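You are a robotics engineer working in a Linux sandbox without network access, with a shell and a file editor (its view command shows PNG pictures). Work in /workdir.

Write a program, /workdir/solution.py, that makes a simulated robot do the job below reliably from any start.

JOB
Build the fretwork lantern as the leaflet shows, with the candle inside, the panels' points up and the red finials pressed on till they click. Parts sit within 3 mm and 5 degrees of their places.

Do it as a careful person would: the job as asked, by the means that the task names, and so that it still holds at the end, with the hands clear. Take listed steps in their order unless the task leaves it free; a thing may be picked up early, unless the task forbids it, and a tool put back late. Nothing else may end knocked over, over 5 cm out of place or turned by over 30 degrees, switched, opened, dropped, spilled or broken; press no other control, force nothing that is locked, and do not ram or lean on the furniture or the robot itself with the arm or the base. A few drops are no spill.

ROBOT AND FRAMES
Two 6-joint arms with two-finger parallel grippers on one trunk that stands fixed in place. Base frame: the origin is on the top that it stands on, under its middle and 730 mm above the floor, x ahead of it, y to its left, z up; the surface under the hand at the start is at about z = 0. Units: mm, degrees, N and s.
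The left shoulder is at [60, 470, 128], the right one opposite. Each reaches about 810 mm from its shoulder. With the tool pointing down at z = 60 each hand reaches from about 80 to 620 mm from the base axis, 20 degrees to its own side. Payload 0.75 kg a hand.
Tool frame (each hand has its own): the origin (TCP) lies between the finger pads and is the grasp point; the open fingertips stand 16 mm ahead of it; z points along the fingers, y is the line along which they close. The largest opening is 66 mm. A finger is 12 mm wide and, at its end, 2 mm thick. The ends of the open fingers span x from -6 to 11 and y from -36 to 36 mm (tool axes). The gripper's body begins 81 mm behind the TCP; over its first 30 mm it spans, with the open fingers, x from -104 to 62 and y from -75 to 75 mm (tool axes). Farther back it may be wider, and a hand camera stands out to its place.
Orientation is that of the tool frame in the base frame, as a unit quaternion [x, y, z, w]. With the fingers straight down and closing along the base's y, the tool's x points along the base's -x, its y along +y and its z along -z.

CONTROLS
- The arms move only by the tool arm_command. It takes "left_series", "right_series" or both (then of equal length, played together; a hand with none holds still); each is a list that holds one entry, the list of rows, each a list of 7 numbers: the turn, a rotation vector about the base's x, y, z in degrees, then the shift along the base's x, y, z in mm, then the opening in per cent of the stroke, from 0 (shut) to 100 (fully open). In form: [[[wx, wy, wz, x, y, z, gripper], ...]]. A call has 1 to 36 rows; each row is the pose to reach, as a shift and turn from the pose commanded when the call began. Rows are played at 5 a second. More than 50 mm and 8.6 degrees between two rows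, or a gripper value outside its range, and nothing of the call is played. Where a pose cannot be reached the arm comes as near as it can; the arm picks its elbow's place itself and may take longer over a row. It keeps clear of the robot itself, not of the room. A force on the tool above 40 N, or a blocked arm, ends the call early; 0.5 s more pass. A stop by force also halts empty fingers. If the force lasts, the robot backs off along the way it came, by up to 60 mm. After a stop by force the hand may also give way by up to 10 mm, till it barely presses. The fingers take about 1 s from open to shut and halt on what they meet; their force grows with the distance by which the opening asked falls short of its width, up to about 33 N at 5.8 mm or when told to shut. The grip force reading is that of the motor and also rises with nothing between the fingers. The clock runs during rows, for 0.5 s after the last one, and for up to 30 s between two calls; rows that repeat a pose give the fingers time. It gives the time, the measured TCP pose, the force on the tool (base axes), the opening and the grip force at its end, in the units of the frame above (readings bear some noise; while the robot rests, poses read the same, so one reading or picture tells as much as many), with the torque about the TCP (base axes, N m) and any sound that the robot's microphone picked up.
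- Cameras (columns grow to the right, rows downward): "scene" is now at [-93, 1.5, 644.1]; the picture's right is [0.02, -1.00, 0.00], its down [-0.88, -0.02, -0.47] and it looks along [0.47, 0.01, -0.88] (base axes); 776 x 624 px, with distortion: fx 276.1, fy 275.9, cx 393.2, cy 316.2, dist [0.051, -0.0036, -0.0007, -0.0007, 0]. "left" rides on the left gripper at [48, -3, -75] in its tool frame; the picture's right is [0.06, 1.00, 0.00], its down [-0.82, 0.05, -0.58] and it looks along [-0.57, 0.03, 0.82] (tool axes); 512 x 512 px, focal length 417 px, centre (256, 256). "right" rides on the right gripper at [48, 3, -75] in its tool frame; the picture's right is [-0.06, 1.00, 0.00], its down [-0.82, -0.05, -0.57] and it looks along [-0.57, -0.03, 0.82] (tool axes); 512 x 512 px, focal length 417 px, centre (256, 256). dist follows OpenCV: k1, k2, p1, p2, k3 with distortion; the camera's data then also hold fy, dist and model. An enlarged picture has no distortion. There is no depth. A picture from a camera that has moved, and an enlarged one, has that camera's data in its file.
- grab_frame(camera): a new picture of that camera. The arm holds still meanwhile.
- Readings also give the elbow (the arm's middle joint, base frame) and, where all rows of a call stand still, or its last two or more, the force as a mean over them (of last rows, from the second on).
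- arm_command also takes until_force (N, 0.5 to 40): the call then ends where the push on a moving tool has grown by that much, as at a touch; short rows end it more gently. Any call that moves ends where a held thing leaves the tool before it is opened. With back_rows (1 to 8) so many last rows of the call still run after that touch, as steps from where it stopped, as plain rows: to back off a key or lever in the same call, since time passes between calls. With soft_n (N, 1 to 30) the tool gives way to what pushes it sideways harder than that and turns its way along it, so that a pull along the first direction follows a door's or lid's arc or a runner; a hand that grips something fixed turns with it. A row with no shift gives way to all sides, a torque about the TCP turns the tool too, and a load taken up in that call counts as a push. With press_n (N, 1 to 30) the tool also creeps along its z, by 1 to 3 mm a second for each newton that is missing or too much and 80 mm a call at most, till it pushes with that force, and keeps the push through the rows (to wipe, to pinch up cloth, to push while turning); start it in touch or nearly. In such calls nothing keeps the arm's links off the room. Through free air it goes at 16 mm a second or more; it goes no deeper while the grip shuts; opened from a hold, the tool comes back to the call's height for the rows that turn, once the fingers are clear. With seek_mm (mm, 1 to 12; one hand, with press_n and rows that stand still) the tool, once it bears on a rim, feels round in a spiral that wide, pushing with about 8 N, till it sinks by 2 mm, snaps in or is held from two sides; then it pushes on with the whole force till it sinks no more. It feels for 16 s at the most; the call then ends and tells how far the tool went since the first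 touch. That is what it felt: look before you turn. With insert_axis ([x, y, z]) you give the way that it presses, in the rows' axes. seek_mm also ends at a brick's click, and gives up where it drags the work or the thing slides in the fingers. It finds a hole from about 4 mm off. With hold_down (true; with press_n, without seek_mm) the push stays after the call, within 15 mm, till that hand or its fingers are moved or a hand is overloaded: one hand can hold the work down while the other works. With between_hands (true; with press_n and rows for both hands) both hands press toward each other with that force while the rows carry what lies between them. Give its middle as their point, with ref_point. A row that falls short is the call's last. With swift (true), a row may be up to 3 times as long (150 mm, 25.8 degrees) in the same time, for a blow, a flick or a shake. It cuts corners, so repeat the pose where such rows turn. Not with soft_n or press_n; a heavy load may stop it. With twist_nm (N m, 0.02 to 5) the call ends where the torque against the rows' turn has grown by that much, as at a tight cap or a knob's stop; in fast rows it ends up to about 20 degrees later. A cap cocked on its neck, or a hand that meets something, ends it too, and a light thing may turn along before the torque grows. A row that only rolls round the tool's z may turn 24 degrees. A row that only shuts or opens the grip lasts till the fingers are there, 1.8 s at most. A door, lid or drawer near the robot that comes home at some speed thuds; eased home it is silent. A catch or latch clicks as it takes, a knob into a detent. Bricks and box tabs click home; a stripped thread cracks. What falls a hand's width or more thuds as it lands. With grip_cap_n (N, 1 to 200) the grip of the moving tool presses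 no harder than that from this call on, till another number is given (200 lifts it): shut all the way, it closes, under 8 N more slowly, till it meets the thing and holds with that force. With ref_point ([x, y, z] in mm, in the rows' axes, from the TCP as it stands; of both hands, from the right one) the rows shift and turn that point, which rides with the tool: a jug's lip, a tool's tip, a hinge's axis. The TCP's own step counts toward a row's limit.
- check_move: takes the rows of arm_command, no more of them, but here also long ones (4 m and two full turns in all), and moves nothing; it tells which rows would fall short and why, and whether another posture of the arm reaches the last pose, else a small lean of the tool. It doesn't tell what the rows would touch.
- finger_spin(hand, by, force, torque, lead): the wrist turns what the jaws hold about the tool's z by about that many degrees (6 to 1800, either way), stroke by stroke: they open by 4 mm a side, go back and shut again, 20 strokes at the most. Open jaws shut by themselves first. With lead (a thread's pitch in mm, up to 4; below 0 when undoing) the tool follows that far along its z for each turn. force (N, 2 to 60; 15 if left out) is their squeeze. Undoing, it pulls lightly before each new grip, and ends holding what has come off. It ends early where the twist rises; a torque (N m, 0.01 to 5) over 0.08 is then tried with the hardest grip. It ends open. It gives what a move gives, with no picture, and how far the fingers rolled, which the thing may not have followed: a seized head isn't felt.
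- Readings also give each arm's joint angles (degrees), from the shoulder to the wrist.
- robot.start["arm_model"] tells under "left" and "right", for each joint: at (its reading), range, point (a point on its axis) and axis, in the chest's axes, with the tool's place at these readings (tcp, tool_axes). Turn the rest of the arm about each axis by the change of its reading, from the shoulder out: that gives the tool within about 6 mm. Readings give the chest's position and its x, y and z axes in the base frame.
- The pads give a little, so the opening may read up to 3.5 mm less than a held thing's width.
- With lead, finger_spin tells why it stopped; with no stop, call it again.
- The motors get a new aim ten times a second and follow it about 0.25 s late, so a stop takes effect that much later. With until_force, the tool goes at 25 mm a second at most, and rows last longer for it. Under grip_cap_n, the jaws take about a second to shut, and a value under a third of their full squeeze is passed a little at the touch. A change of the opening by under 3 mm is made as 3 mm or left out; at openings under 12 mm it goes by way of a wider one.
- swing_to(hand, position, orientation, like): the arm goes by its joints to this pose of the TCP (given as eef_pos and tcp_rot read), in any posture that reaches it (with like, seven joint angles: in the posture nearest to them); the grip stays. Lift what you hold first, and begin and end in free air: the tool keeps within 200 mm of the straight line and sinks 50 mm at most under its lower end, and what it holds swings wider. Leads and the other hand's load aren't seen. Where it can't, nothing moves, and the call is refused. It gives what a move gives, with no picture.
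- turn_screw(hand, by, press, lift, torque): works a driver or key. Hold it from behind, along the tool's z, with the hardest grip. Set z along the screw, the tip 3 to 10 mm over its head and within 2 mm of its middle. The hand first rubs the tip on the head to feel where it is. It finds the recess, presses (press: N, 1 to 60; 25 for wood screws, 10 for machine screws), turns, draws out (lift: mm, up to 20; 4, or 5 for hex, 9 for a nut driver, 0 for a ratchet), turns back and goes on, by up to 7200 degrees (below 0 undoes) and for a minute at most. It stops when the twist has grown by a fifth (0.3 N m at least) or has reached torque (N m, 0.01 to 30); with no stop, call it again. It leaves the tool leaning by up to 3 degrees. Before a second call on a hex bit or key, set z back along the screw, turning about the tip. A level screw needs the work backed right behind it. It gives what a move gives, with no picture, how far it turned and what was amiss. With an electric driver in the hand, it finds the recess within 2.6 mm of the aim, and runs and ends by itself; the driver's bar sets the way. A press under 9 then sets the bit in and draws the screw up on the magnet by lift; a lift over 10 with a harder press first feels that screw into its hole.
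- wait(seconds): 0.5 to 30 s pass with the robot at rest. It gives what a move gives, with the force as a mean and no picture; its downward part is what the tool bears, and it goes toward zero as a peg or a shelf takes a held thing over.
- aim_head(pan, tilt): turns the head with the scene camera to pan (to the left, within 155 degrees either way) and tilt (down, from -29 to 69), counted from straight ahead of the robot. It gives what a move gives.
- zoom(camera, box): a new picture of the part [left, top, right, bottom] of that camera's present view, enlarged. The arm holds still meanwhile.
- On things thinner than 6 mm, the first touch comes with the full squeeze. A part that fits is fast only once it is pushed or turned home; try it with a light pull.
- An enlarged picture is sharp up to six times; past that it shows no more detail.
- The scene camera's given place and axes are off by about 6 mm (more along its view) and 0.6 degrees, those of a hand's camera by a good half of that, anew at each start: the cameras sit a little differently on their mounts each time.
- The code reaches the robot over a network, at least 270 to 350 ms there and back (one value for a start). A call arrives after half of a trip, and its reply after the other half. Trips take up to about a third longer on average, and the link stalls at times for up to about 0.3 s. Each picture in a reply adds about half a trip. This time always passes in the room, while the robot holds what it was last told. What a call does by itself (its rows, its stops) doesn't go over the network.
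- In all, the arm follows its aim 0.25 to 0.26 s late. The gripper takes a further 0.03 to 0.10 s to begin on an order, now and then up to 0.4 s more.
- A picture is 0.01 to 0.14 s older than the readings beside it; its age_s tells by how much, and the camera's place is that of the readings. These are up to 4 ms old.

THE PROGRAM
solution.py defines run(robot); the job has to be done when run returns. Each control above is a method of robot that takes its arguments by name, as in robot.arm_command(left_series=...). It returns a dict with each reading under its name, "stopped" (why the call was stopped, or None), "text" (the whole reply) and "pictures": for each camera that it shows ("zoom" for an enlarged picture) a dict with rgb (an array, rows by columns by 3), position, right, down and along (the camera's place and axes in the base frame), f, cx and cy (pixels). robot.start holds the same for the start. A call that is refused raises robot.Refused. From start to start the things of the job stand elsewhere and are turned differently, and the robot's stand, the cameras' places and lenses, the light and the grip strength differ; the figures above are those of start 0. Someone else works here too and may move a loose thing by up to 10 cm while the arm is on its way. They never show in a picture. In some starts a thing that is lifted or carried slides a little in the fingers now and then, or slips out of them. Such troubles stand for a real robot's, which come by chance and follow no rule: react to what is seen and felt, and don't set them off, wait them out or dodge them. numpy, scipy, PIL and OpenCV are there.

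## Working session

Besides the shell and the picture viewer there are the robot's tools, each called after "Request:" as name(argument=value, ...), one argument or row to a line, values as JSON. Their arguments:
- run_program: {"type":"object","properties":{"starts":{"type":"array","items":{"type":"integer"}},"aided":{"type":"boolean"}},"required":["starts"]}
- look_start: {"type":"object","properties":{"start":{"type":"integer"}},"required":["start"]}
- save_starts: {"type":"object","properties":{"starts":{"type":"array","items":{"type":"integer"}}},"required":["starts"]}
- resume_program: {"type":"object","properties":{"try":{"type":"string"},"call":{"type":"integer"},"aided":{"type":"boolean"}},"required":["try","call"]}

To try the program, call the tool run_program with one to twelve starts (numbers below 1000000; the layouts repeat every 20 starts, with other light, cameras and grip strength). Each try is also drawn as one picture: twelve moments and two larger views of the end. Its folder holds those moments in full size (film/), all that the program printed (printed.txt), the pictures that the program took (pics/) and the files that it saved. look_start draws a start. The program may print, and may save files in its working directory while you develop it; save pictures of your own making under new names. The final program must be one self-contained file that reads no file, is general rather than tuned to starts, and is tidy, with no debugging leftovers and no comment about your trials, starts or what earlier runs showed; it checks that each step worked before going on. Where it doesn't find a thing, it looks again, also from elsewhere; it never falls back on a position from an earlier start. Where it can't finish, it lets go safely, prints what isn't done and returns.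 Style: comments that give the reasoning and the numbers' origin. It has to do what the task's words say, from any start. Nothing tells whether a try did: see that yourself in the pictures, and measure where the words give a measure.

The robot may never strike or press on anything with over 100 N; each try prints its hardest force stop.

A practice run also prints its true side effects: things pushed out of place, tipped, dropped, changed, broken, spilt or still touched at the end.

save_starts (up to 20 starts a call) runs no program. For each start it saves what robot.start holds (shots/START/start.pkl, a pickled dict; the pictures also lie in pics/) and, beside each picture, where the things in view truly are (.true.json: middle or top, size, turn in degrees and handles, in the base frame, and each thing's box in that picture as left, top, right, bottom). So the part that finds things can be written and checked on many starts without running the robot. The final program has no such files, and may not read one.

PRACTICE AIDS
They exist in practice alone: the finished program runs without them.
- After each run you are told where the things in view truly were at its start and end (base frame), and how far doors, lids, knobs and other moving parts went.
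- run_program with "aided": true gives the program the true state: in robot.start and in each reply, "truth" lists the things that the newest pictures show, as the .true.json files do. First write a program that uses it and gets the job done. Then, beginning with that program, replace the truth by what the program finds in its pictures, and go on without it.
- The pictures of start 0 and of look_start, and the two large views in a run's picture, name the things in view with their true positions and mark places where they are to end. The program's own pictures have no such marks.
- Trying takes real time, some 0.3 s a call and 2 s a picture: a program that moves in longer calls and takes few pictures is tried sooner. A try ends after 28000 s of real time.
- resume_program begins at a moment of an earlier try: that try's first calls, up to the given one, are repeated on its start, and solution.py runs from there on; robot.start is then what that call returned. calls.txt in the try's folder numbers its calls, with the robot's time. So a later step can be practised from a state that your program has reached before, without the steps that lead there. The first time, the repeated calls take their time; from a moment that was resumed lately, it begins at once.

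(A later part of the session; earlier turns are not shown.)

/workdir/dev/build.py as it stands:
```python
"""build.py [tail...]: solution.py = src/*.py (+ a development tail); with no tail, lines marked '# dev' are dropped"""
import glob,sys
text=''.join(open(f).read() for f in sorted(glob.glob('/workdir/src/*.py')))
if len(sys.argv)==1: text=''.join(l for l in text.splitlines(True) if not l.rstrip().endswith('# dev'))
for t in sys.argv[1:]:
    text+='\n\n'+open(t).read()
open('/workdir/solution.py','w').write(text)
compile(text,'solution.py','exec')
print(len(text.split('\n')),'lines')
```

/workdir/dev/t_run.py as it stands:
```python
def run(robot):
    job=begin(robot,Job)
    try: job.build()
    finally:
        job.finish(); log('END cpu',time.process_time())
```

```bash
cd /workdir && cat runs/034_start15/printed.txt | cut -c1-400 | head -40; python3 dev/build.py dev/common.py dev/t_run.py; cat dev/lg; cat dev/stats.py
```

```text
{'at': [63.7, 36.61, 0.0, 38.19, 0.09, 106.58, 63.14], 'range': [[-175.0, 175.0], [-104.0, 70.0], [0.0, 0.0], [2.0, 178.0], [-175.0, 175.0], [-105.0, 126.0], [-175.0, 175.0]], 'point': [[60.0, -470.0, -48.0], [60.0, -470.0, 0.0], [60.0, -470.0, 0.0], [160.4, -266.7, 205.3], [246.0, -93.7, 257.8], [288.7, -7.2, 284.0], [287.5, -9.4, 179.3]], 'axis': [[0.0, 0.0, 1.0], [-0.8965, 0.4431, 0.0], [0.0, 0
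right [-69. -99.  25.] [ 0.  0. -1.] [109.  17. 107.   0.  55. -71.] right hand would fall short: row 1 (row 1: the arm would meet the robot's body; short by 261.0 mm and 114.0 degrees; no clear posture reaches the last pose from here)
right [-69. -99.  25.] [ 0.  0. -1.] [109.  17. 107.   0.  55.  19.] right hand would fall short: row 1 (row 1: the arm would meet the robot's body; short by 264.0 mm and 57.0 degrees; no clear posture reaches the last pose from here)
right [-69. -99.  25.] [-0.5   0.   -0.87] [  94.   18.  114.   39.   53. -110.] right hand would fall short: row 1 (row 1: the arm would meet the robot's body; short by 168.0 mm and 74.0 degrees; no clear posture reaches the last pose from here)
right [-69. -99.  25.] [-0.66 -0.24 -0.71] [  89.   28.  103.   44.   74. -133.] right hand would fall short: row 1 (row 1: the arm would meet the robot's body; short by 262.0 mm and 104.0 degrees; no clear posture reaches the last pose from here)
right [-69. -99.  25.] [-0.78 -0.28 -0.56] [  86.   33.  101.   50.   81. -138.] right hand would fall short: row 1 (row 1: the arm would meet the robot's body; short by 262.0 mm and 104.0 degrees; no clear posture reaches the last pose from here)
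right [-69. -99.  25.] [-0.61  0.35 -0.71] [  91.   13.  131.   79.   38. -125.] right hand would fall short: row 1 (row 1: the arm would meet the robot's body; short by 178.0 mm and 66.0 degrees; no clear posture reaches the last pose from here)
right [-69. -99.  25.] [ 0.    0.71 -0.71] [ 119.    8.  139. -110.   22.  134.] right hand would fall short: row 1 (row 1: the arm would meet the robot's body; short by 285.0 mm and 69.0 degrees; no clear posture reaches the last pose from here)
right [  10. -275.   25.] [ 0.  0. -1.] [104. -14. 148.   0.  46.  14.] right hand would fall short: row 1 (row 1: the arm would meet the robot's body; short by 184.0 mm and 39.0 degrees; no clear posture reaches the last pose from here; it does with the tool turned by [0.0, 30.0, 0.0] degrees about the base axes)
right [  10. -275.   25.] [ 0.  0. -1.] [104. -14. 148.   0.  46. -76.] right hand would fall short: row 1 (row 1: the arm would meet the robot's body; short by 182.0 mm and 77.0 degrees; no clear posture reaches the last pose from here; it does with the tool turned by [0.0, 30.0, -1.0] degrees about the base axes)
right [  10. -275.   25.] [-0.5   0.   -0.87] [  76.   -8.  150.   37.   53. -131.] every row is in reach
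right [  10. -275.   25.] [-0.71  0.   -0.71] [  65.    1.  149.   46.   62. -149.] right hand would fall short: row 1 (row 1: joint 6 at its end (1 is at the shoulder); short by 147.0 mm and 62.0 degrees; another posture of the arm reaches the last pose)
left [ 23. 234.  35.] [ 0.  0. -1.] [  99.   -9.  140.    0.   48. -133.] left hand would fall short: row 1 (row 1: the arm would meet the robot's body; short by 122.0 mm and 41.0 degrees; no clear posture reaches the last pose from here; it does with the tool turned by [-18.0, 24.0, 0.0] degrees about the base axes)
left [ 23. 234.  35.] [ 0.  0. -1.] [ 99.  -9. 140.   0.  48.  47.] left hand would fall short: row 1 (row 1: the arm would meet the robot's body; short by 122.0 mm and 17.0 degrees; no clear posture reaches the last pose from here; it does with the tool turned by [-18.0, 24.0, 0.0] degrees about the base axes)
left [ 85. 226.  35.] [ 0.  0. -1.] [ 84.  -7. 139.   0.  49. 122.] left hand would fall short: row 1 (row 1: the arm would meet the robot's body; short by 51.0 mm and 5.0 degrees; no clear posture reaches the last pose from here; it does with the tool turned by [-9.0, 12.0, 0.0] degrees about the base axes)
left [ 85. 226.  35.] [ 0.  0. -1.] [ 84.  -7. 139.   0.  49. -58.] left hand would fall short: row 1 (row 1: the arm would meet the robot's body; short by 44.0 mm and 19.0 degrees; no clear posture reaches the last pose from here; it does with the tool turned by [-9.0, 12.0, 0.0] degrees about the base axes)
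left [ 85. 226.  35.] [-0.2  -0.16 -0.97] [ 73. -10. 144.  21.  43. -84.] every row is in reach
left [ 31. 296.  35.] [ 0.  0. -1.] [ 99. -21. 151.   0.  49. 137.] left hand would fall short: row 1 (row 1: the arm would meet the robot's body; short by 98.0 mm and 11.0 degrees; no clear posture reaches the last pose from here; it does with the tool turned by [4.0, 30.0, 0.0] degrees about the base axes)
left [ 93. 288.  35.] [ 0.  0. -1.] [  80.  -19.  150.    0.   49. -152.] left hand would fall short: row 1 (row 1: joint 6 at its end (1 is at the shoulder); short by 54.0 mm and 21.0 degrees; no clear posture reaches the last pose from here; it does with the tool turned by [-15.0, 2.0, 0.0] degrees about the base axes)
2250 lines
#!/bin/bash
# lg RUN START from to [all]: log lines between call numbers
f=/workdir/runs/$1_start$2/log.txt
awk -v a=${3:-0} -v b=${4:-99999} '$1>=a && $1<=b' $f | { if [ -z "$5" ]; then grep -v "settle\|guides\|found\|checkpoint"; else cat; fi; } | sed -E 's/ +/ /g; s/\[ /[/g' | cut -c1-200
import re,glob,sys,collections
tries=collections.defaultdict(list); left=collections.defaultdict(list); seen=collections.defaultdict(list); low=collections.defaultdict(list)
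import numpy as np
for f in sorted(sum([glob.glob('/workdir/runs/%s_*/log.txt'%r) for r in sys.argv[1:]],[])):
    kind=None; n=0
    for l in open(f):
        m=re.match(r'\d+ \d+ (\w+) (direct|RELAY|ASIDE)',l)
        if m: kind=m.group(1)
        w=l.split()
        if len(w)<4: continue
        if w[2]=='try': n=int(w[3])
        if w[2]=='seen': seen[kind].append(float(w[3]))
        if w[2]=='left':
            tries[kind].append(n); v=[float(x) for x in re.findall(r'-?\d+\.?\d*',l.split('at')[1])]; left[kind].append(v[:8])
np.set_printoptions(precision=2,suppress=True,linewidth=200)
for k in tries:
    L=np.array(left[k]); print(k,'tries',np.bincount(tries[k]),'seen min %.2f'%min(seen[k]),'left support',np.sort(L[:,0])[:3],'max',np.abs(L[:,2:]).max(axis=0))
```

Request:
run_program(
  starts=[6,25,39,37,8,13,41,42,43,44,47,49],
)

```text
start 6: the program crashed; ended at 40 s after 16 calls; force stops 0; side effects: none; picture: runs/035_start6/film.png
truly, at the start (base frame, mm): lantern foot middle [190.0, 42.0, 11.0], turned -89.0 degrees; grooved post middle [173.0, 336.0, 75.0], turned 0.0 degrees; fretwork panel middle [303.0, 322.0, 56.0], turned 0.0 degrees; grooved post middle [173.0, 282.0, 75.0], turned 90.0 degrees; fretwork panel middle [303.0, 268.0, 56.0], turned 0.0 degrees; grooved post middle [173.0, 228.0, 75.0], turned -90.0 degrees; fretwork panel middle [303.0, 218.0, 56.0], turned 0.0 degrees; grooved post middle [173.0, 174.0, 75.0], turned 0.0 degrees; fretwork panel middle [303.0, 168.0, 56.0], turned 0.0 degrees; brass candle cup middle [66.0, -161.0, 7.0], turned -152.0 degrees; votive candle middle [149.0, -76.0, 20.0], turned 18.0 degrees; lantern roof middle [348.0, -155.0, 17.0], turned -90.0 degrees; brass cowl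 middle [316.0, 21.0, 20.0], turned 95.0 degrees; wooden finial middle [222.0, -220.0, 12.0], turned 128.0 degrees; wooden finial middle [165.0, -340.0, 12.0], turned -39.0 degrees; wooden finial middle [252.0, -292.0, 12.0], turned 70.0 degrees
truly, at the end (base frame, mm): lantern foot middle [190.0, 42.0, 11.0], turned -89.0 degrees; grooved post middle [173.0, 336.0, 75.0], turned 0.0 degrees; fretwork panel middle [303.0, 322.0, 56.0], turned 0.0 degrees; grooved post middle [173.0, 282.0, 75.0], turned 90.0 degrees; fretwork panel middle [303.0, 268.0, 56.0], turned 0.0 degrees; grooved post middle [173.0, 228.0, 75.0], turned -90.0 degrees; fretwork panel middle [303.0, 218.0, 56.0], turned 0.0 degrees; grooved post middle [173.0, 174.0, 75.0], turned 0.0 degrees; fretwork panel middle [303.0, 168.0, 56.0], turned 0.0 degrees; brass candle cup middle [66.0, -161.0, 7.0], turned -152.0 degrees; votive candle middle [149.0, -76.0, 20.0], turned 18.0 degrees; lantern roof middle [348.0, -155.0, 17.0], turned -90.0 degrees; brass cowl middle [316.0, 21.0, 20.0], turned 95.0 degrees; wooden finial middle [222.0, -220.0, 12.0], turned 128.0 degrees; wooden finial middle [165.0, -340.0, 12.0], turned -39.0 degrees; wooden finial middle [252.0, -292.0, 12.0], turned 70.0 degrees
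Not yet built in: cup (1), candle (1), post (4), panel (4), roof (1), finial (4), cowl (1)
Traceback (most recent call last):
  File "solution.py", line 2247, in run
    try: job.build()
         ~~~~~~~~~^^
  File "solution.py", line 2139, in build
    if not self.insist(step):
           ~~~~~~~~~~~^^^^^^
  File "solution.py", line 2110, in insist
    step(*arguments)
    ~~~~^^^^^^^^^^^^
  File "solution.py", line 2122, in find_foot
    self.calibrate_all()
    ~~~~~~~~~~~~~~~~~~^^
  File "solution.py", line 1596, in calibrate_all
    self.calibrate(arm)
    ~~~~~~~~~~~~~~^^^^^
  File "solution.py", line 1586, in calibrate
    misses = 0 if cal.observe(arm, arm.look(), solids) else misses + 1
                  ~~~~~~~~~~~^^^^^^^^^^^^^^^^^^^^^^^^^
  File "solution.py", line 970, in observe
    shifts = [difference(T, self.foot)[:2] for T in search.proposals(FOOT, FOOT.rests[0], search.likeness(FOOT))]
                                                    ~~~~~~~~~~~~~~~~^^^^^^^^^^^^^^^^^^^^^^^^^^^^^^^^^^^^^^^^^^^^
TypeError: Search.proposals() missing 1 required positional argument: 'count'

start 25: the program crashed; ended at 37 s after 16 calls; force stops 0; side effects: none; picture: runs/035_start25/film.png
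truly, at the start (base frame, mm): lantern foot middle [108.0, 209.0, 11.0], turned 134.0 degrees; grooved post middle [223.0, 286.0, 75.0], turned 0.0 degrees; fretwork panel middle [353.0, 272.0, 56.0], turned 0.0 degrees; grooved post middle [223.0, 232.0, 75.0], turned 90.0 degrees; fretwork panel middle [353.0, 218.0, 56.0], turned 0.0 degrees; grooved post middle [223.0, 178.0, 75.0], turned -90.0 degrees; fretwork panel middle [353.0, 168.0, 56.0], turned 0.0 degrees; grooved post middle [223.0, 124.0, 75.0], turned 0.0 degrees; fretwork panel middle [353.0, 118.0, 56.0], turned 0.0 degrees; brass candle cup middle [241.0, -238.0, 7.0], turned 68.0 degrees; votive candle middle [386.0, -37.0, 20.0], turned 10.0 degrees; lantern roof middle [398.0, -205.0, 17.0], turned -90.0 degrees; brass cowl middle [91.0, -244.0, 20.0], turned 33.0 degrees; wooden finial middle [300.0, -401.0, 12.0], turned 104.0 degrees; wooden finial middle [326.0, 63.0, 12.0], turned -43.0 degrees; wooden finial middle [257.0, 38.0, 12.0], turned -90.0 degrees
truly, at the end (base frame, mm): lantern foot middle [108.0, 209.0, 11.0], turned 134.0 degrees; grooved post middle [223.0, 286.0, 75.0], turned 0.0 degrees; fretwork panel middle [353.0, 272.0, 56.0], turned 0.0 degrees; grooved post middle [223.0, 232.0, 75.0], turned 90.0 degrees; fretwork panel middle [353.0, 218.0, 56.0], turned 0.0 degrees; grooved post middle [223.0, 178.0, 75.0], turned -90.0 degrees; fretwork panel middle [353.0, 168.0, 56.0], turned 0.0 degrees; grooved post middle [223.0, 124.0, 75.0], turned 0.0 degrees; fretwork panel middle [353.0, 118.0, 56.0], turned 0.0 degrees; brass candle cup middle [241.0, -238.0, 7.0], turned 68.0 degrees; votive candle middle [386.0, -37.0, 20.0], turned 10.0 degrees; lantern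 roof middle [398.0, -205.0, 17.0], turned -90.0 degrees; brass cowl middle [91.0, -244.0, 20.0], turned 33.0 degrees; wooden finial middle [300.0, -401.0, 12.0], turned 104.0 degrees; wooden finial middle [326.0, 63.0, 12.0], turned -43.0 degrees; wooden finial middle [257.0, 38.0, 12.0], turned -90.0 degrees
Not yet built in: cup (1), candle (1), post (4), panel (4), roof (1), finial (4), cowl (1)
Traceback (most recent call last):
  File "solution.py", line 2247, in run
    try: job.build()
         ~~~~~~~~~^^
  File "solution.py", line 2139, in build
    if not self.insist(step):
           ~~~~~~~~~~~^^^^^^
  File "solution.py", line 2110, in insist
    step(*arguments)
    ~~~~^^^^^^^^^^^^
  File "solution.py", line 2122, in find_foot
    self.calibrate_all()
    ~~~~~~~~~~~~~~~~~~^^
  File "solution.py", line 1596, in calibrate_all
    self.calibrate(arm)
    ~~~~~~~~~~~~~~^^^^^
  File "solution.py", line 1586, in calibrate
    misses = 0 if cal.observe(arm, arm.look(), solids) else misses + 1
                  ~~~~~~~~~~~^^^^^^^^^^^^^^^^^^^^^^^^^
  File "solution.py", line 970, in observe
    shifts = [difference(T, self.foot)[:2] for T in search.proposals(FOOT, FOOT.rests[0], search.likeness(FOOT))]
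                                                    ~~~~~~~~~~~~~~~~^^^^^^^^^^^^^^^^^^^^^^^^^^^^^^^^^^^^^^^^^^^^
TypeError: Search.proposals() missing 1 required positional argument: 'count'

start 39: the program crashed; ended at 37 s after 16 calls; force stops 0; side effects: none; picture: runs/035_start39/film.png
truly, at the start (base frame, mm): lantern foot middle [52.0, 224.0, 11.0], turned -52.0 degrees; grooved post middle [223.0, 286.0, 75.0], turned 0.0 degrees; fretwork panel middle [353.0, 272.0, 56.0], turned 0.0 degrees; grooved post middle [223.0, 232.0, 75.0], turned 90.0 degrees; fretwork panel middle [353.0, 218.0, 56.0], turned 0.0 degrees; grooved post middle [223.0, 178.0, 75.0], turned -90.0 degrees; fretwork panel middle [353.0, 168.0, 56.0], turned 0.0 degrees; grooved post middle [223.0, 124.0, 75.0], turned 0.0 degrees; fretwork panel middle [353.0, 118.0, 56.0], turned 0.0 degrees; brass candle cup middle [146.0, -179.0, 7.0], turned -38.0 degrees; votive candle middle [368.0, 27.0, 20.0], turned 7.0 degrees; lantern roof middle [405.0, -176.0, 16.0], turned -89.0 degrees; brass cowl middle [255.0, -340.0, 20.0], turned 111.0 degrees; wooden finial middle [233.0, -101.0, 12.0], turned 58.0 degrees; wooden finial middle [381.0, -77.0, 12.0], turned 130.0 degrees; wooden finial middle [288.0, 43.0, 12.0], turned 124.0 degrees
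truly, at the end (base frame, mm): lantern foot middle [52.0, 224.0, 11.0], turned -52.0 degrees; grooved post middle [223.0, 286.0, 75.0], turned 0.0 degrees; fretwork panel middle [353.0, 272.0, 56.0], turned 0.0 degrees; grooved post middle [223.0, 232.0, 75.0], turned 90.0 degrees; fretwork panel middle [353.0, 218.0, 56.0], turned 0.0 degrees; grooved post middle [223.0, 178.0, 75.0], turned -90.0 degrees; fretwork panel middle [353.0, 168.0, 56.0], turned 0.0 degrees; grooved post middle [223.0, 124.0, 75.0], turned 0.0 degrees; fretwork panel middle [353.0, 118.0, 56.0], turned 0.0 degrees; brass candle cup middle [146.0, -179.0, 7.0], turned -38.0 degrees; votive candle middle [368.0, 27.0, 20.0], turned 7.0 degrees; lantern roof middle [405.0, -176.0, 16.0], turned -89.0 degrees; brass cowl middle [255.0, -340.0, 20.0], turned 111.0 degrees; wooden finial middle [233.0, -101.0, 12.0], turned 58.0 degrees; wooden finial middle [381.0, -77.0, 12.0], turned 130.0 degrees; wooden finial middle [288.0, 43.0, 12.0], turned 124.0 degrees
Not yet built in: cup (1), candle (1), post (4), panel (4), roof (1), finial (4), cowl (1)
Traceback (most recent call last):
  File "solution.py", line 2247, in run
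    try: job.build()
         ~~~~~~~~~^^
  File "solution.py", line 2139, in build
    if not self.insist(step):
           ~~~~~~~~~~~^^^^^^
  File "solution.py", line 2110, in insist
    step(*arguments)
    ~~~~^^^^^^^^^^^^
  File "solution.py", line 2122, in find_foot
    self.calibrate_all()
    ~~~~~~~~~~~~~~~~~~^^
  File "solution.py", line 1596, in calibrate_all
    self.calibrate(arm)
    ~~~~~~~~~~~~~~^^^^^
  File "solution.py", line 1586, in calibrate
    misses = 0 if cal.observe(arm, arm.look(), solids) else misses + 1
                  ~~~~~~~~~~~^^^^^^^^^^^^^^^^^^^^^^^^^
  File "solution.py", line 970, in observe
    shifts = [difference(T, self.foot)[:2] for T in search.proposals(FOOT, FOOT.rests[0], search.likeness(FOOT))]
                                                    ~~~~~~~~~~~~~~~~^^^^^^^^^^^^^^^^^^^^^^^^^^^^^^^^^^^^^^^^^^^^
TypeError: Search.proposals() missing 1 required positional argument: 'count'

start 37: the program crashed; ended at 38 s after 16 calls; force stops 0; side effects: none; picture: runs/035_start37/film.png
truly, at the start (base frame, mm): lantern foot middle [228.0, 48.0, 11.0], turned -88.0 degrees; grooved post middle [173.0, 336.0, 75.0], turned 0.0 degrees; fretwork panel middle [303.0, 322.0, 56.0], turned 0.0 degrees; grooved post middle [173.0, 282.0, 75.0], turned 90.0 degrees; fretwork panel middle [303.0, 268.0, 56.0], turned 0.0 degrees; grooved post middle [173.0, 228.0, 75.0], turned -90.0 degrees; fretwork panel middle [303.0, 218.0, 56.0], turned 0.0 degrees; grooved post middle [173.0, 174.0, 75.0], turned 0.0 degrees; fretwork panel middle [303.0, 168.0, 56.0], turned 0.0 degrees; brass candle cup middle [376.0, 14.0, 7.0], turned 176.0 degrees; votive candle middle [376.0, 99.0, 20.0], turned -10.0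 degrees; lantern roof middle [345.0, -183.0, 17.0], turned -84.0 degrees; brass cowl middle [305.0, -318.0, 20.0], turned -30.0 degrees; wooden finial middle [-28.0, -212.0, 12.0], turned -125.0 degrees; wooden finial middle [100.0, -144.0, 12.0], turned 0.0 degrees; wooden finial middle [112.0, 4.0, 12.0], turned -107.0 degrees
truly, at the end (base frame, mm): lantern foot middle [228.0, 48.0, 11.0], turned -88.0 degrees; grooved post middle [173.0, 336.0, 75.0], turned 0.0 degrees; fretwork panel middle [303.0, 322.0, 56.0], turned 0.0 degrees; grooved post middle [173.0, 282.0, 75.0], turned 90.0 degrees; fretwork panel middle [303.0, 268.0, 56.0], turned 0.0 degrees; grooved post middle [173.0, 228.0, 75.0], turned -90.0 degrees; fretwork panel middle [303.0, 218.0, 56.0], turned 0.0 degrees; grooved post middle [173.0, 174.0, 75.0], turned 0.0 degrees; fretwork panel middle [303.0, 168.0, 56.0], turned 0.0 degrees; brass candle cup middle [376.0, 14.0, 7.0], turned 176.0 degrees; votive candle middle [376.0, 99.0, 20.0], turned -10.0 degrees; lantern roof middle [345.0, -183.0, 17.0], turned -84.0 degrees; brass cowl middle [305.0, -318.0, 20.0], turned -30.0 degrees; wooden finial middle [-28.0, -212.0, 12.0], turned -125.0 degrees; wooden finial middle [100.0, -144.0, 12.0], turned 0.0 degrees; wooden finial middle [112.0, 4.0, 12.0], turned -107.0 degrees
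Not yet built in: cup (1), candle (1), post (4), panel (4), roof (1), finial (4), cowl (1)
Traceback (most recent call last):
  File "solution.py", line 2247, in run
    try: job.build()
         ~~~~~~~~~^^
  File "solution.py", line 2139, in build
    if not self.insist(step):
           ~~~~~~~~~~~^^^^^^
  File "solution.py", line 2110, in insist
    step(*arguments)
    ~~~~^^^^^^^^^^^^
  File "solution.py", line 2122, in find_foot
    self.calibrate_all()
    ~~~~~~~~~~~~~~~~~~^^
  File "solution.py", line 1596, in calibrate_all
    self.calibrate(arm)
    ~~~~~~~~~~~~~~^^^^^
  File "solution.py", line 1586, in calibrate
    misses = 0 if cal.observe(arm, arm.look(), solids) else misses + 1
                  ~~~~~~~~~~~^^^^^^^^^^^^^^^^^^^^^^^^^
  File "solution.py", line 970, in observe
    shifts = [difference(T, self.foot)[:2] for T in search.proposals(FOOT, FOOT.rests[0], search.likeness(FOOT))]
                                                    ~~~~~~~~~~~~~~~~^^^^^^^^^^^^^^^^^^^^^^^^^^^^^^^^^^^^^^^^^^^^
TypeError: Search.proposals() missing 1 required positional argument: 'count'

start 8: the program crashed; ended at 38 s after 16 calls; force stops 0; side effects: none; picture: runs/035_start8/film.png
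truly, at the start (base frame, mm): lantern foot middle [345.0, 14.0, 11.0], turned 114.0 degrees; grooved post middle [273.0, 336.0, 75.0], turned 0.0 degrees; fretwork panel middle [403.0, 322.0, 56.0], turned 0.0 degrees; grooved post middle [273.0, 282.0, 75.0], turned 90.0 degrees; fretwork panel middle [403.0, 268.0, 56.0], turned 0.0 degrees; grooved post middle [273.0, 228.0, 75.0], turned -90.0 degrees; fretwork panel middle [403.0, 218.0, 56.0], turned 0.0 degrees; grooved post middle [273.0, 174.0, 75.0], turned 0.0 degrees; fretwork panel middle [403.0, 168.0, 56.0], turned 0.0 degrees; brass candle cup middle [71.0, -155.0, 7.0], turned 108.0 degrees; votive candle middle [243.0, -334.0, 20.0], turned 145.0 degrees; lantern roof middle [394.0, -205.0, 14.0], turned -97.0 degrees; brass cowl middle [530.0, -343.0, 20.0], turned 41.0 degrees; wooden finial middle [77.0, 145.0, 12.0], turned -52.0 degrees; wooden finial middle [157.0, -76.0, 12.0], turned 97.0 degrees; wooden finial middle [263.0, -252.0, 12.0], turned 37.0 degrees
truly, at the end (base frame, mm): lantern foot middle [345.0, 14.0, 11.0], turned 114.0 degrees; grooved post middle [273.0, 336.0, 75.0], turned 0.0 degrees; fretwork panel middle [403.0, 322.0, 56.0], turned 0.0 degrees; grooved post middle [273.0, 282.0, 75.0], turned 90.0 degrees; fretwork panel middle [403.0, 268.0, 56.0], turned 0.0 degrees; grooved post middle [273.0, 228.0, 75.0], turned -90.0 degrees; fretwork panel middle [403.0, 218.0, 56.0], turned 0.0 degrees; grooved post middle [273.0, 174.0, 75.0], turned 0.0 degrees; fretwork panel middle [403.0, 168.0, 56.0], turned 0.0 degrees; brass candle cup middle [71.0, -155.0, 7.0], turned 108.0 degrees; votive candle middle [243.0, -334.0, 20.0], turned 145.0 degrees; lantern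 roof middle [394.0, -205.0, 14.0], turned -97.0 degrees; brass cowl middle [530.0, -343.0, 20.0], turned 41.0 degrees; wooden finial middle [77.0, 145.0, 12.0], turned -52.0 degrees; wooden finial middle [157.0, -76.0, 12.0], turned 97.0 degrees; wooden finial middle [263.0, -252.0, 12.0], turned 37.0 degrees
Not yet built in: cup (1), candle (1), post (4), panel (4), roof (1), finial (4), cowl (1)
Traceback (most recent call last):
  File "solution.py", line 2247, in run
    try: job.build()
         ~~~~~~~~~^^
  File "solution.py", line 2139, in build
    if not self.insist(step):
           ~~~~~~~~~~~^^^^^^
  File "solution.py", line 2110, in insist
    step(*arguments)
    ~~~~^^^^^^^^^^^^
  File "solution.py", line 2122, in find_foot
    self.calibrate_all()
    ~~~~~~~~~~~~~~~~~~^^
  File "solution.py", line 1596, in calibrate_all
    self.calibrate(arm)
    ~~~~~~~~~~~~~~^^^^^
  File "solution.py", line 1586, in calibrate
    misses = 0 if cal.observe(arm, arm.look(), solids) else misses + 1
                  ~~~~~~~~~~~^^^^^^^^^^^^^^^^^^^^^^^^^
  File "solution.py", line 970, in observe
    shifts = [difference(T, self.foot)[:2] for T in search.proposals(FOOT, FOOT.rests[0], search.likeness(FOOT))]
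                                                    ~~~~~~~~~~~~~~~~^^^^^^^^^^^^^^^^^^^^^^^^^^^^^^^^^^^^^^^^^^^^
TypeError: Search.proposals() missing 1 required positional argument: 'count'

start 13: the program crashed; ended at 36 s after 16 calls; force stops 0; side effects: none; picture: runs/035_start13/film.png
truly, at the start (base frame, mm): lantern foot middle [336.0, 64.0, 11.0], turned -158.0 degrees; grooved post middle [273.0, 336.0, 75.0], turned 0.0 degrees; fretwork panel middle [403.0, 322.0, 56.0], turned 0.0 degrees; grooved post middle [273.0, 282.0, 75.0], turned 90.0 degrees; fretwork panel middle [403.0, 268.0, 56.0], turned 0.0 degrees; grooved post middle [273.0, 228.0, 75.0], turned -90.0 degrees; fretwork panel middle [403.0, 218.0, 56.0], turned 0.0 degrees; grooved post middle [273.0, 174.0, 75.0], turned 0.0 degrees; fretwork panel middle [403.0, 168.0, 56.0], turned 0.0 degrees; brass candle cup middle [489.0, -244.0, 7.0], turned 71.0 degrees; votive candle middle [348.0, -134.0, 20.0], turned 60.0 degrees; lantern roof middle [466.0, -129.0, 16.0], turned -91.0 degrees; brass cowl middle [174.0, -158.0, 20.0], turned -175.0 degrees; wooden finial middle [342.0, -219.0, 12.0], turned -159.0 degrees; wooden finial middle [239.0, -74.0, 12.0], turned -40.0 degrees; wooden finial middle [126.0, -243.0, 12.0], turned -131.0 degrees
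truly, at the end (base frame, mm): lantern foot middle [336.0, 64.0, 11.0], turned -158.0 degrees; grooved post middle [273.0, 336.0, 75.0], turned 0.0 degrees; fretwork panel middle [403.0, 322.0, 56.0], turned 0.0 degrees; grooved post middle [273.0, 282.0, 75.0], turned 90.0 degrees; fretwork panel middle [403.0, 268.0, 56.0], turned 0.0 degrees; grooved post middle [273.0, 228.0, 75.0], turned -90.0 degrees; fretwork panel middle [403.0, 218.0, 56.0], turned 0.0 degrees; grooved post middle [273.0, 174.0, 75.0], turned 0.0 degrees; fretwork panel middle [403.0, 168.0, 56.0], turned 0.0 degrees; brass candle cup middle [489.0, -244.0, 7.0], turned 71.0 degrees; votive candle middle [348.0, -134.0, 20.0], turned 60.0 degrees; lantern roof middle [466.0, -129.0, 16.0], turned -91.0 degrees; brass cowl middle [174.0, -158.0, 20.0], turned -175.0 degrees; wooden finial middle [342.0, -219.0, 12.0], turned -159.0 degrees; wooden finial middle [239.0, -74.0, 12.0], turned -40.0 degrees; wooden finial middle [126.0, -243.0, 12.0], turned -131.0 degrees
Not yet built in: cup (1), candle (1), post (4), panel (4), roof (1), finial (4), cowl (1)
Traceback (most recent call last):
  File "solution.py", line 2247, in run
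    try: job.build()
         ~~~~~~~~~^^
  File "solution.py", line 2139, in build
    if not self.insist(step):
           ~~~~~~~~~~~^^^^^^
  File "solution.py", line 2110, in insist
    step(*arguments)
    ~~~~^^^^^^^^^^^^
  File "solution.py", line 2122, in find_foot
    self.calibrate_all()
    ~~~~~~~~~~~~~~~~~~^^
  File "solution.py", line 1596, in calibrate_all
    self.calibrate(arm)
    ~~~~~~~~~~~~~~^^^^^
  File "solution.py", line 1586, in calibrate
    misses = 0 if cal.observe(arm, arm.look(), solids) else misses + 1
                  ~~~~~~~~~~~^^^^^^^^^^^^^^^^^^^^^^^^^
  File "solution.py", line 970, in observe
    shifts = [difference(T, self.foot)[:2] for T in search.proposals(FOOT, FOOT.rests[0], search.likeness(FOOT))]
                                                    ~~~~~~~~~~~~~~~~^^^^^^^^^^^^^^^^^^^^^^^^^^^^^^^^^^^^^^^^^^^^
TypeError: Search.proposals() missing 1 required positional argument: 'count'

start 41: the program crashed; ended at 38 s after 16 calls; force stops 0; side effects: none; picture: runs/035_start41/film.png
truly, at the start (base frame, mm): lantern foot middle [342.0, 39.0, 11.0], turned 165.0 degrees; grooved post middle [273.0, 336.0, 75.0], turned 0.0 degrees; fretwork panel middle [403.0, 322.0, 56.0], turned 0.0 degrees; grooved post middle [273.0, 282.0, 75.0], turned 90.0 degrees; fretwork panel middle [403.0, 268.0, 56.0], turned 0.0 degrees; grooved post middle [273.0, 228.0, 75.0], turned -90.0 degrees; fretwork panel middle [403.0, 218.0, 56.0], turned 0.0 degrees; grooved post middle [273.0, 174.0, 75.0], turned 0.0 degrees; fretwork panel middle [403.0, 168.0, 56.0], turned 0.0 degrees; brass candle cup middle [96.0, 53.0, 7.0], turned -50.0 degrees; votive candle middle [109.0, -230.0, 20.0], turned 85.0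 degrees; lantern roof middle [418.0, -128.0, 15.0], turned -89.0 degrees; brass cowl middle [216.0, -140.0, 20.0], turned 118.0 degrees; wooden finial middle [280.0, -270.0, 12.0], turned -18.0 degrees; wooden finial middle [342.0, -265.0, 12.0], turned 111.0 degrees; wooden finial middle [435.0, -312.0, 12.0], turned -131.0 degrees
truly, at the end (base frame, mm): lantern foot middle [342.0, 39.0, 11.0], turned 165.0 degrees; grooved post middle [273.0, 336.0, 75.0], turned 0.0 degrees; fretwork panel middle [403.0, 322.0, 56.0], turned 0.0 degrees; grooved post middle [273.0, 282.0, 75.0], turned 90.0 degrees; fretwork panel middle [403.0, 268.0, 56.0], turned 0.0 degrees; grooved post middle [273.0, 228.0, 75.0], turned -90.0 degrees; fretwork panel middle [403.0, 218.0, 56.0], turned 0.0 degrees; grooved post middle [273.0, 174.0, 75.0], turned 0.0 degrees; fretwork panel middle [403.0, 168.0, 56.0], turned 0.0 degrees; brass candle cup middle [96.0, 53.0, 7.0], turned -50.0 degrees; votive candle middle [109.0, -230.0, 20.0], turned 85.0 degrees; lantern roof middle [418.0, -128.0, 15.0], turned -89.0 degrees; brass cowl middle [216.0, -140.0, 20.0], turned 118.0 degrees; wooden finial middle [280.0, -270.0, 12.0], turned -18.0 degrees; wooden finial middle [342.0, -265.0, 12.0], turned 111.0 degrees; wooden finial middle [435.0, -312.0, 12.0], turned -131.0 degrees
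Not yet built in: cup (1), candle (1), post (4), panel (4), roof (1), finial (4), cowl (1)
Traceback (most recent call last):
  File "solution.py", line 2247, in run
    try: job.build()
         ~~~~~~~~~^^
  File "solution.py", line 2139, in build
    if not self.insist(step):
           ~~~~~~~~~~~^^^^^^
  File "solution.py", line 2110, in insist
    step(*arguments)
    ~~~~^^^^^^^^^^^^
  File "solution.py", line 2122, in find_foot
    self.calibrate_all()
    ~~~~~~~~~~~~~~~~~~^^
  File "solution.py", line 1596, in calibrate_all
    self.calibrate(arm)
    ~~~~~~~~~~~~~~^^^^^
  File "solution.py", line 1586, in calibrate
    misses = 0 if cal.observe(arm, arm.look(), solids) else misses + 1
                  ~~~~~~~~~~~^^^^^^^^^^^^^^^^^^^^^^^^^
  File "solution.py", line 970, in observe
    shifts = [difference(T, self.foot)[:2] for T in search.proposals(FOOT, FOOT.rests[0], search.likeness(FOOT))]
                                                    ~~~~~~~~~~~~~~~~^^^^^^^^^^^^^^^^^^^^^^^^^^^^^^^^^^^^^^^^^^^^
TypeError: Search.proposals() missing 1 required positional argument: 'count'

start 42: the program crashed; ended at 39 s after 16 calls; force stops 0; side effects: none; picture: runs/035_start42/film.png
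truly, at the start (base frame, mm): lantern foot middle [163.0, 17.0, 11.0], turned 131.0 degrees; grooved post middle [173.0, 336.0, 75.0], turned 0.0 degrees; fretwork panel middle [303.0, 322.0, 56.0], turned 0.0 degrees; grooved post middle [173.0, 282.0, 75.0], turned 90.0 degrees; fretwork panel middle [303.0, 268.0, 56.0], turned 0.0 degrees; grooved post middle [173.0, 228.0, 75.0], turned -90.0 degrees; fretwork panel middle [303.0, 218.0, 56.0], turned 0.0 degrees; grooved post middle [173.0, 174.0, 75.0], turned 0.0 degrees; fretwork panel middle [303.0, 168.0, 56.0], turned 0.0 degrees; brass candle cup middle [142.0, -193.0, 7.0], turned 7.0 degrees; votive candle middle [295.0, -44.0, 20.0], turned 117.0 degrees; lantern roof middle [348.0, -155.0, 17.0], turned -90.0 degrees; brass cowl middle [344.0, -300.0, 20.0], turned 136.0 degrees; wooden finial middle [20.0, -196.0, 12.0], turned -27.0 degrees; wooden finial middle [249.0, -227.0, 12.0], turned 117.0 degrees; wooden finial middle [288.0, 101.0, 12.0], turned 123.0 degrees
truly, at the end (base frame, mm): lantern foot middle [163.0, 17.0, 11.0], turned 131.0 degrees; grooved post middle [173.0, 336.0, 75.0], turned 0.0 degrees; fretwork panel middle [303.0, 322.0, 56.0], turned 0.0 degrees; grooved post middle [173.0, 282.0, 75.0], turned 90.0 degrees; fretwork panel middle [303.0, 268.0, 56.0], turned 0.0 degrees; grooved post middle [173.0, 228.0, 75.0], turned -90.0 degrees; fretwork panel middle [303.0, 218.0, 56.0], turned 0.0 degrees; grooved post middle [173.0, 174.0, 75.0], turned 0.0 degrees; fretwork panel middle [303.0, 168.0, 56.0], turned 0.0 degrees; brass candle cup middle [142.0, -193.0, 7.0], turned 7.0 degrees; votive candle middle [295.0, -44.0, 20.0], turned 117.0 degrees; lantern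 roof middle [348.0, -155.0, 17.0], turned -90.0 degrees; brass cowl middle [344.0, -300.0, 20.0], turned 136.0 degrees; wooden finial middle [20.0, -196.0, 12.0], turned -27.0 degrees; wooden finial middle [249.0, -227.0, 12.0], turned 117.0 degrees; wooden finial middle [288.0, 101.0, 12.0], turned 123.0 degrees
Not yet built in: cup (1), candle (1), post (4), panel (4), roof (1), finial (4), cowl (1)
Traceback (most recent call last):
  File "solution.py", line 2247, in run
    try: job.build()
         ~~~~~~~~~^^
  File "solution.py", line 2139, in build
    if not self.insist(step):
           ~~~~~~~~~~~^^^^^^
  File "solution.py", line 2110, in insist
    step(*arguments)
    ~~~~^^^^^^^^^^^^
  File "solution.py", line 2122, in find_foot
    self.calibrate_all()
    ~~~~~~~~~~~~~~~~~~^^
  File "solution.py", line 1596, in calibrate_all
    self.calibrate(arm)
    ~~~~~~~~~~~~~~^^^^^
  File "solution.py", line 1586, in calibrate
    misses = 0 if cal.observe(arm, arm.look(), solids) else misses + 1
                  ~~~~~~~~~~~^^^^^^^^^^^^^^^^^^^^^^^^^
  File "solution.py", line 970, in observe
    shifts = [difference(T, self.foot)[:2] for T in search.proposals(FOOT, FOOT.rests[0], search.likeness(FOOT))]
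                                                    ~~~~~~~~~~~~~~~~^^^^^^^^^^^^^^^^^^^^^^^^^^^^^^^^^^^^^^^^^^^^
TypeError: Search.proposals() missing 1 required positional argument: 'count'

start 43: the program crashed; ended at 36 s after 16 calls; force stops 0; side effects: none; picture: runs/035_start43/film.png
truly, at the start (base frame, mm): lantern foot middle [228.0, 40.0, 11.0], turned -85.0 degrees; grooved post middle [173.0, 336.0, 75.0], turned 0.0 degrees; fretwork panel middle [303.0, 322.0, 56.0], turned 0.0 degrees; grooved post middle [173.0, 282.0, 75.0], turned 90.0 degrees; fretwork panel middle [303.0, 268.0, 56.0], turned 0.0 degrees; grooved post middle [173.0, 228.0, 75.0], turned -90.0 degrees; fretwork panel middle [303.0, 218.0, 56.0], turned 0.0 degrees; grooved post middle [173.0, 174.0, 75.0], turned 0.0 degrees; fretwork panel middle [303.0, 168.0, 56.0], turned 0.0 degrees; brass candle cup middle [177.0, -354.0, 7.0], turned -34.0 degrees; votive candle middle [339.0, -47.0, 20.0], turned 141.0 degrees; lantern roof middle [348.0, -155.0, 17.0], turned -90.0 degrees; brass cowl middle [20.0, -289.0, 20.0], turned 144.0 degrees; wooden finial middle [98.0, -332.0, 12.0], turned -17.0 degrees; wooden finial middle [27.0, -76.0, 12.0], turned -121.0 degrees; wooden finial middle [82.0, -84.0, 12.0], turned 78.0 degrees
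truly, at the end (base frame, mm): lantern foot middle [228.0, 40.0, 11.0], turned -85.0 degrees; grooved post middle [173.0, 336.0, 75.0], turned 0.0 degrees; fretwork panel middle [303.0, 322.0, 56.0], turned 0.0 degrees; grooved post middle [173.0, 282.0, 75.0], turned 90.0 degrees; fretwork panel middle [303.0, 268.0, 56.0], turned 0.0 degrees; grooved post middle [173.0, 228.0, 75.0], turned -90.0 degrees; fretwork panel middle [303.0, 218.0, 56.0], turned 0.0 degrees; grooved post middle [173.0, 174.0, 75.0], turned 0.0 degrees; fretwork panel middle [303.0, 168.0, 56.0], turned 0.0 degrees; brass candle cup middle [177.0, -354.0, 7.0], turned -34.0 degrees; votive candle middle [339.0, -47.0, 20.0], turned 141.0 degrees; lantern roof middle [348.0, -155.0, 17.0], turned -90.0 degrees; brass cowl middle [20.0, -289.0, 20.0], turned 144.0 degrees; wooden finial middle [98.0, -332.0, 12.0], turned -17.0 degrees; wooden finial middle [27.0, -76.0, 12.0], turned -121.0 degrees; wooden finial middle [82.0, -84.0, 12.0], turned 78.0 degrees
Not yet built in: cup (1), candle (1), post (4), panel (4), roof (1), finial (4), cowl (1)
Traceback (most recent call last):
  File "solution.py", line 2247, in run
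    try: job.build()
         ~~~~~~~~~^^
  File "solution.py", line 2139, in build
    if not self.insist(step):
           ~~~~~~~~~~~^^^^^^
  File "solution.py", line 2110, in insist
    step(*arguments)
    ~~~~^^^^^^^^^^^^
  File "solution.py", line 2122, in find_foot
    self.calibrate_all()
    ~~~~~~~~~~~~~~~~~~^^
  File "solution.py", line 1596, in calibrate_all
    self.calibrate(arm)
    ~~~~~~~~~~~~~~^^^^^
  File "solution.py", line 1586, in calibrate
    misses = 0 if cal.observe(arm, arm.look(), solids) else misses + 1
                  ~~~~~~~~~~~^^^^^^^^^^^^^^^^^^^^^^^^^
  File "solution.py", line 970, in observe
    shifts = [difference(T, self.foot)[:2] for T in search.proposals(FOOT, FOOT.rests[0], search.likeness(FOOT))]
                                                    ~~~~~~~~~~~~~~~~^^^^^^^^^^^^^^^^^^^^^^^^^^^^^^^^^^^^^^^^^^^^
TypeError: Search.proposals() missing 1 required positional argument: 'count'

start 44: the program crashed; ended at 43 s after 16 calls; force stops 0; side effects: none; picture: runs/035_start44/film.png
truly, at the start (base frame, mm): lantern foot middle [274.0, 1.0, 11.0], turned -96.0 degrees; grooved post middle [173.0, 336.0, 75.0], turned 0.0 degrees; fretwork panel middle [303.0, 322.0, 56.0], turned 0.0 degrees; grooved post middle [173.0, 282.0, 75.0], turned 90.0 degrees; fretwork panel middle [303.0, 268.0, 56.0], turned 0.0 degrees; grooved post middle [173.0, 228.0, 75.0], turned -90.0 degrees; fretwork panel middle [303.0, 218.0, 56.0], turned 0.0 degrees; grooved post middle [173.0, 174.0, 75.0], turned 0.0 degrees; fretwork panel middle [303.0, 168.0, 56.0], turned 0.0 degrees; brass candle cup middle [117.0, -346.0, 7.0], turned -74.0 degrees; votive candle middle [205.0, -247.0, 20.0], turned -50.0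 degrees; lantern roof middle [348.0, -155.0, 17.0], turned -90.0 degrees; brass cowl middle [454.0, -298.0, 20.0], turned -39.0 degrees; wooden finial middle [153.0, -104.0, 12.0], turned -131.0 degrees; wooden finial middle [80.0, -181.0, 12.0], turned 163.0 degrees; wooden finial middle [104.0, -286.0, 12.0], turned 137.0 degrees
truly, at the end (base frame, mm): lantern foot middle [274.0, 1.0, 11.0], turned -96.0 degrees; grooved post middle [173.0, 336.0, 75.0], turned 0.0 degrees; fretwork panel middle [303.0, 322.0, 56.0], turned 0.0 degrees; grooved post middle [173.0, 282.0, 75.0], turned 90.0 degrees; fretwork panel middle [303.0, 268.0, 56.0], turned 0.0 degrees; grooved post middle [173.0, 228.0, 75.0], turned -90.0 degrees; fretwork panel middle [303.0, 218.0, 56.0], turned 0.0 degrees; grooved post middle [173.0, 174.0, 75.0], turned 0.0 degrees; fretwork panel middle [303.0, 168.0, 56.0], turned 0.0 degrees; brass candle cup middle [117.0, -346.0, 7.0], turned -74.0 degrees; votive candle middle [205.0, -247.0, 20.0], turned -50.0 degrees; lantern roof middle [348.0, -155.0, 17.0], turned -90.0 degrees; brass cowl middle [454.0, -298.0, 20.0], turned -39.0 degrees; wooden finial middle [153.0, -104.0, 12.0], turned -131.0 degrees; wooden finial middle [80.0, -181.0, 12.0], turned 163.0 degrees; wooden finial middle [104.0, -286.0, 12.0], turned 137.0 degrees
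Not yet built in: cup (1), candle (1), post (4), panel (4), roof (1), finial (4), cowl (1)
Traceback (most recent call last):
  File "solution.py", line 2247, in run
    try: job.build()
         ~~~~~~~~~^^
  File "solution.py", line 2139, in build
    if not self.insist(step):
           ~~~~~~~~~~~^^^^^^
  File "solution.py", line 2110, in insist
    step(*arguments)
    ~~~~^^^^^^^^^^^^
  File "solution.py", line 2122, in find_foot
    self.calibrate_all()
    ~~~~~~~~~~~~~~~~~~^^
  File "solution.py", line 1596, in calibrate_all
    self.calibrate(arm)
    ~~~~~~~~~~~~~~^^^^^
  File "solution.py", line 1586, in calibrate
    misses = 0 if cal.observe(arm, arm.look(), solids) else misses + 1
                  ~~~~~~~~~~~^^^^^^^^^^^^^^^^^^^^^^^^^
  File "solution.py", line 970, in observe
    shifts = [difference(T, self.foot)[:2] for T in search.proposals(FOOT, FOOT.rests[0], search.likeness(FOOT))]
                                                    ~~~~~~~~~~~~~~~~^^^^^^^^^^^^^^^^^^^^^^^^^^^^^^^^^^^^^^^^^^^^
TypeError: Search.proposals() missing 1 required positional argument: 'count'

start 47: the program crashed; ended at 38 s after 16 calls; force stops 0; side effects: none; picture: runs/035_start47/film.png
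truly, at the start (base frame, mm): lantern foot middle [175.0, -36.0, 11.0], turned 37.0 degrees; grooved post middle [173.0, 336.0, 75.0], turned 0.0 degrees; fretwork panel middle [303.0, 322.0, 56.0], turned 0.0 degrees; grooved post middle [173.0, 282.0, 75.0], turned 90.0 degrees; fretwork panel middle [303.0, 268.0, 56.0], turned 0.0 degrees; grooved post middle [173.0, 228.0, 75.0], turned -90.0 degrees; fretwork panel middle [303.0, 218.0, 56.0], turned 0.0 degrees; grooved post middle [173.0, 174.0, 75.0], turned 0.0 degrees; fretwork panel middle [303.0, 168.0, 56.0], turned 0.0 degrees; brass candle cup middle [203.0, -280.0, 7.0], turned 0.0 degrees; votive candle middle [109.0, -173.0, 20.0], turned 37.0 degrees; lantern roof middle [359.0, -154.0, 17.0], turned -94.0 degrees; brass cowl middle [272.0, -381.0, 20.0], turned 103.0 degrees; wooden finial middle [-10.0, -204.0, 12.0], turned -68.0 degrees; wooden finial middle [18.0, 91.0, 12.0], turned 13.0 degrees; wooden finial middle [47.0, -130.0, 12.0], turned 5.0 degrees
truly, at the end (base frame, mm): lantern foot middle [175.0, -36.0, 11.0], turned 37.0 degrees; grooved post middle [173.0, 336.0, 75.0], turned 0.0 degrees; fretwork panel middle [303.0, 322.0, 56.0], turned 0.0 degrees; grooved post middle [173.0, 282.0, 75.0], turned 90.0 degrees; fretwork panel middle [303.0, 268.0, 56.0], turned 0.0 degrees; grooved post middle [173.0, 228.0, 75.0], turned -90.0 degrees; fretwork panel middle [303.0, 218.0, 56.0], turned 0.0 degrees; grooved post middle [173.0, 174.0, 75.0], turned 0.0 degrees; fretwork panel middle [303.0, 168.0, 56.0], turned 0.0 degrees; brass candle cup middle [203.0, -280.0, 7.0], turned 0.0 degrees; votive candle middle [109.0, -173.0, 20.0], turned 37.0 degrees; lantern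 roof middle [359.0, -154.0, 17.0], turned -94.0 degrees; brass cowl middle [272.0, -381.0, 20.0], turned 103.0 degrees; wooden finial middle [-10.0, -204.0, 12.0], turned -68.0 degrees; wooden finial middle [18.0, 91.0, 12.0], turned 13.0 degrees; wooden finial middle [47.0, -130.0, 12.0], turned 5.0 degrees
Not yet built in: cup (1), candle (1), post (4), panel (4), roof (1), finial (4), cowl (1)
Traceback (most recent call last):
  File "solution.py", line 2247, in run
    try: job.build()
         ~~~~~~~~~^^
  File "solution.py", line 2139, in build
    if not self.insist(step):
           ~~~~~~~~~~~^^^^^^
  File "solution.py", line 2110, in insist
    step(*arguments)
    ~~~~^^^^^^^^^^^^
  File "solution.py", line 2122, in find_foot
    self.calibrate_all()
    ~~~~~~~~~~~~~~~~~~^^
  File "solution.py", line 1596, in calibrate_all
    self.calibrate(arm)
    ~~~~~~~~~~~~~~^^^^^
  File "solution.py", line 1586, in calibrate
    misses = 0 if cal.observe(arm, arm.look(), solids) else misses + 1
                  ~~~~~~~~~~~^^^^^^^^^^^^^^^^^^^^^^^^^
  File "solution.py", line 970, in observe
    shifts = [difference(T, self.foot)[:2] for T in search.proposals(FOOT, FOOT.rests[0], search.likeness(FOOT))]
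                                                    ~~~~~~~~~~~~~~~~^^^^^^^^^^^^^^^^^^^^^^^^^^^^^^^^^^^^^^^^^^^^
TypeError: Search.proposals() missing 1 required positional argument: 'count'

start 49: the program crashed; ended at 37 s after 16 calls; force stops 0; side effects: none; picture: runs/035_start49/film.png
truly, at the start (base frame, mm): lantern foot middle [109.0, 232.0, 11.0], turned -30.0 degrees; grooved post middle [273.0, 336.0, 75.0], turned 0.0 degrees; fretwork panel middle [403.0, 322.0, 56.0], turned 0.0 degrees; grooved post middle [273.0, 282.0, 75.0], turned 90.0 degrees; fretwork panel middle [403.0, 268.0, 56.0], turned 0.0 degrees; grooved post middle [273.0, 228.0, 75.0], turned -90.0 degrees; fretwork panel middle [403.0, 218.0, 56.0], turned 0.0 degrees; grooved post middle [273.0, 174.0, 75.0], turned 0.0 degrees; fretwork panel middle [403.0, 168.0, 56.0], turned 0.0 degrees; brass candle cup middle [414.0, 57.0, 7.0], turned -171.0 degrees; votive candle middle [163.0, -150.0, 20.0], turned -67.0 degrees; lantern roof middle [454.0, -181.0, 17.0], turned -88.0 degrees; brass cowl middle [367.0, -318.0, 20.0], turned 157.0 degrees; wooden finial middle [475.0, 126.0, 12.0], turned 69.0 degrees; wooden finial middle [227.0, -300.0, 12.0], turned 180.0 degrees; wooden finial middle [398.0, -16.0, 12.0], turned 169.0 degrees
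truly, at the end (base frame, mm): lantern foot middle [109.0, 232.0, 11.0], turned -30.0 degrees; grooved post middle [273.0, 336.0, 75.0], turned 0.0 degrees; fretwork panel middle [403.0, 322.0, 56.0], turned 0.0 degrees; grooved post middle [273.0, 282.0, 75.0], turned 90.0 degrees; fretwork panel middle [403.0, 268.0, 56.0], turned 0.0 degrees; grooved post middle [273.0, 228.0, 75.0], turned -90.0 degrees; fretwork panel middle [403.0, 218.0, 56.0], turned 0.0 degrees; grooved post middle [273.0, 174.0, 75.0], turned 0.0 degrees; fretwork panel middle [403.0, 168.0, 56.0], turned 0.0 degrees; brass candle cup middle [414.0, 57.0, 7.0], turned -171.0 degrees; votive candle middle [163.0, -150.0, 20.0], turned -67.0 degrees; lantern roof middle [454.0, -181.0, 17.0], turned -88.0 degrees; brass cowl middle [367.0, -318.0, 20.0], turned 157.0 degrees; wooden finial middle [475.0, 126.0, 12.0], turned 69.0 degrees; wooden finial middle [227.0, -300.0, 12.0], turned 180.0 degrees; wooden finial middle [398.0, -16.0, 12.0], turned 169.0 degrees
Not yet built in: cup (1), candle (1), post (4), panel (4), roof (1), finial (4), cowl (1)
Traceback (most recent call last):
  File "solution.py", line 2247, in run
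    try: job.build()
         ~~~~~~~~~^^
  File "solution.py", line 2139, in build
    if not self.insist(step):
           ~~~~~~~~~~~^^^^^^
  File "solution.py", line 2110, in insist
    step(*arguments)
    ~~~~^^^^^^^^^^^^
  File "solution.py", line 2122, in find_foot
    self.calibrate_all()
    ~~~~~~~~~~~~~~~~~~^^
  File "solution.py", line 1596, in calibrate_all
    self.calibrate(arm)
    ~~~~~~~~~~~~~~^^^^^
  File "solution.py", line 1586, in calibrate
    misses = 0 if cal.observe(arm, arm.look(), solids) else misses + 1
                  ~~~~~~~~~~~^^^^^^^^^^^^^^^^^^^^^^^^^
  File "solution.py", line 970, in observe
    shifts = [difference(T, self.foot)[:2] for T in search.proposals(FOOT, FOOT.rests[0], search.likeness(FOOT))]
                                                    ~~~~~~~~~~~~~~~~^^^^^^^^^^^^^^^^^^^^^^^^^^^^^^^^^^^^^^^^^^^^
TypeError: Search.proposals() missing 1 required positional argument: 'count'
```

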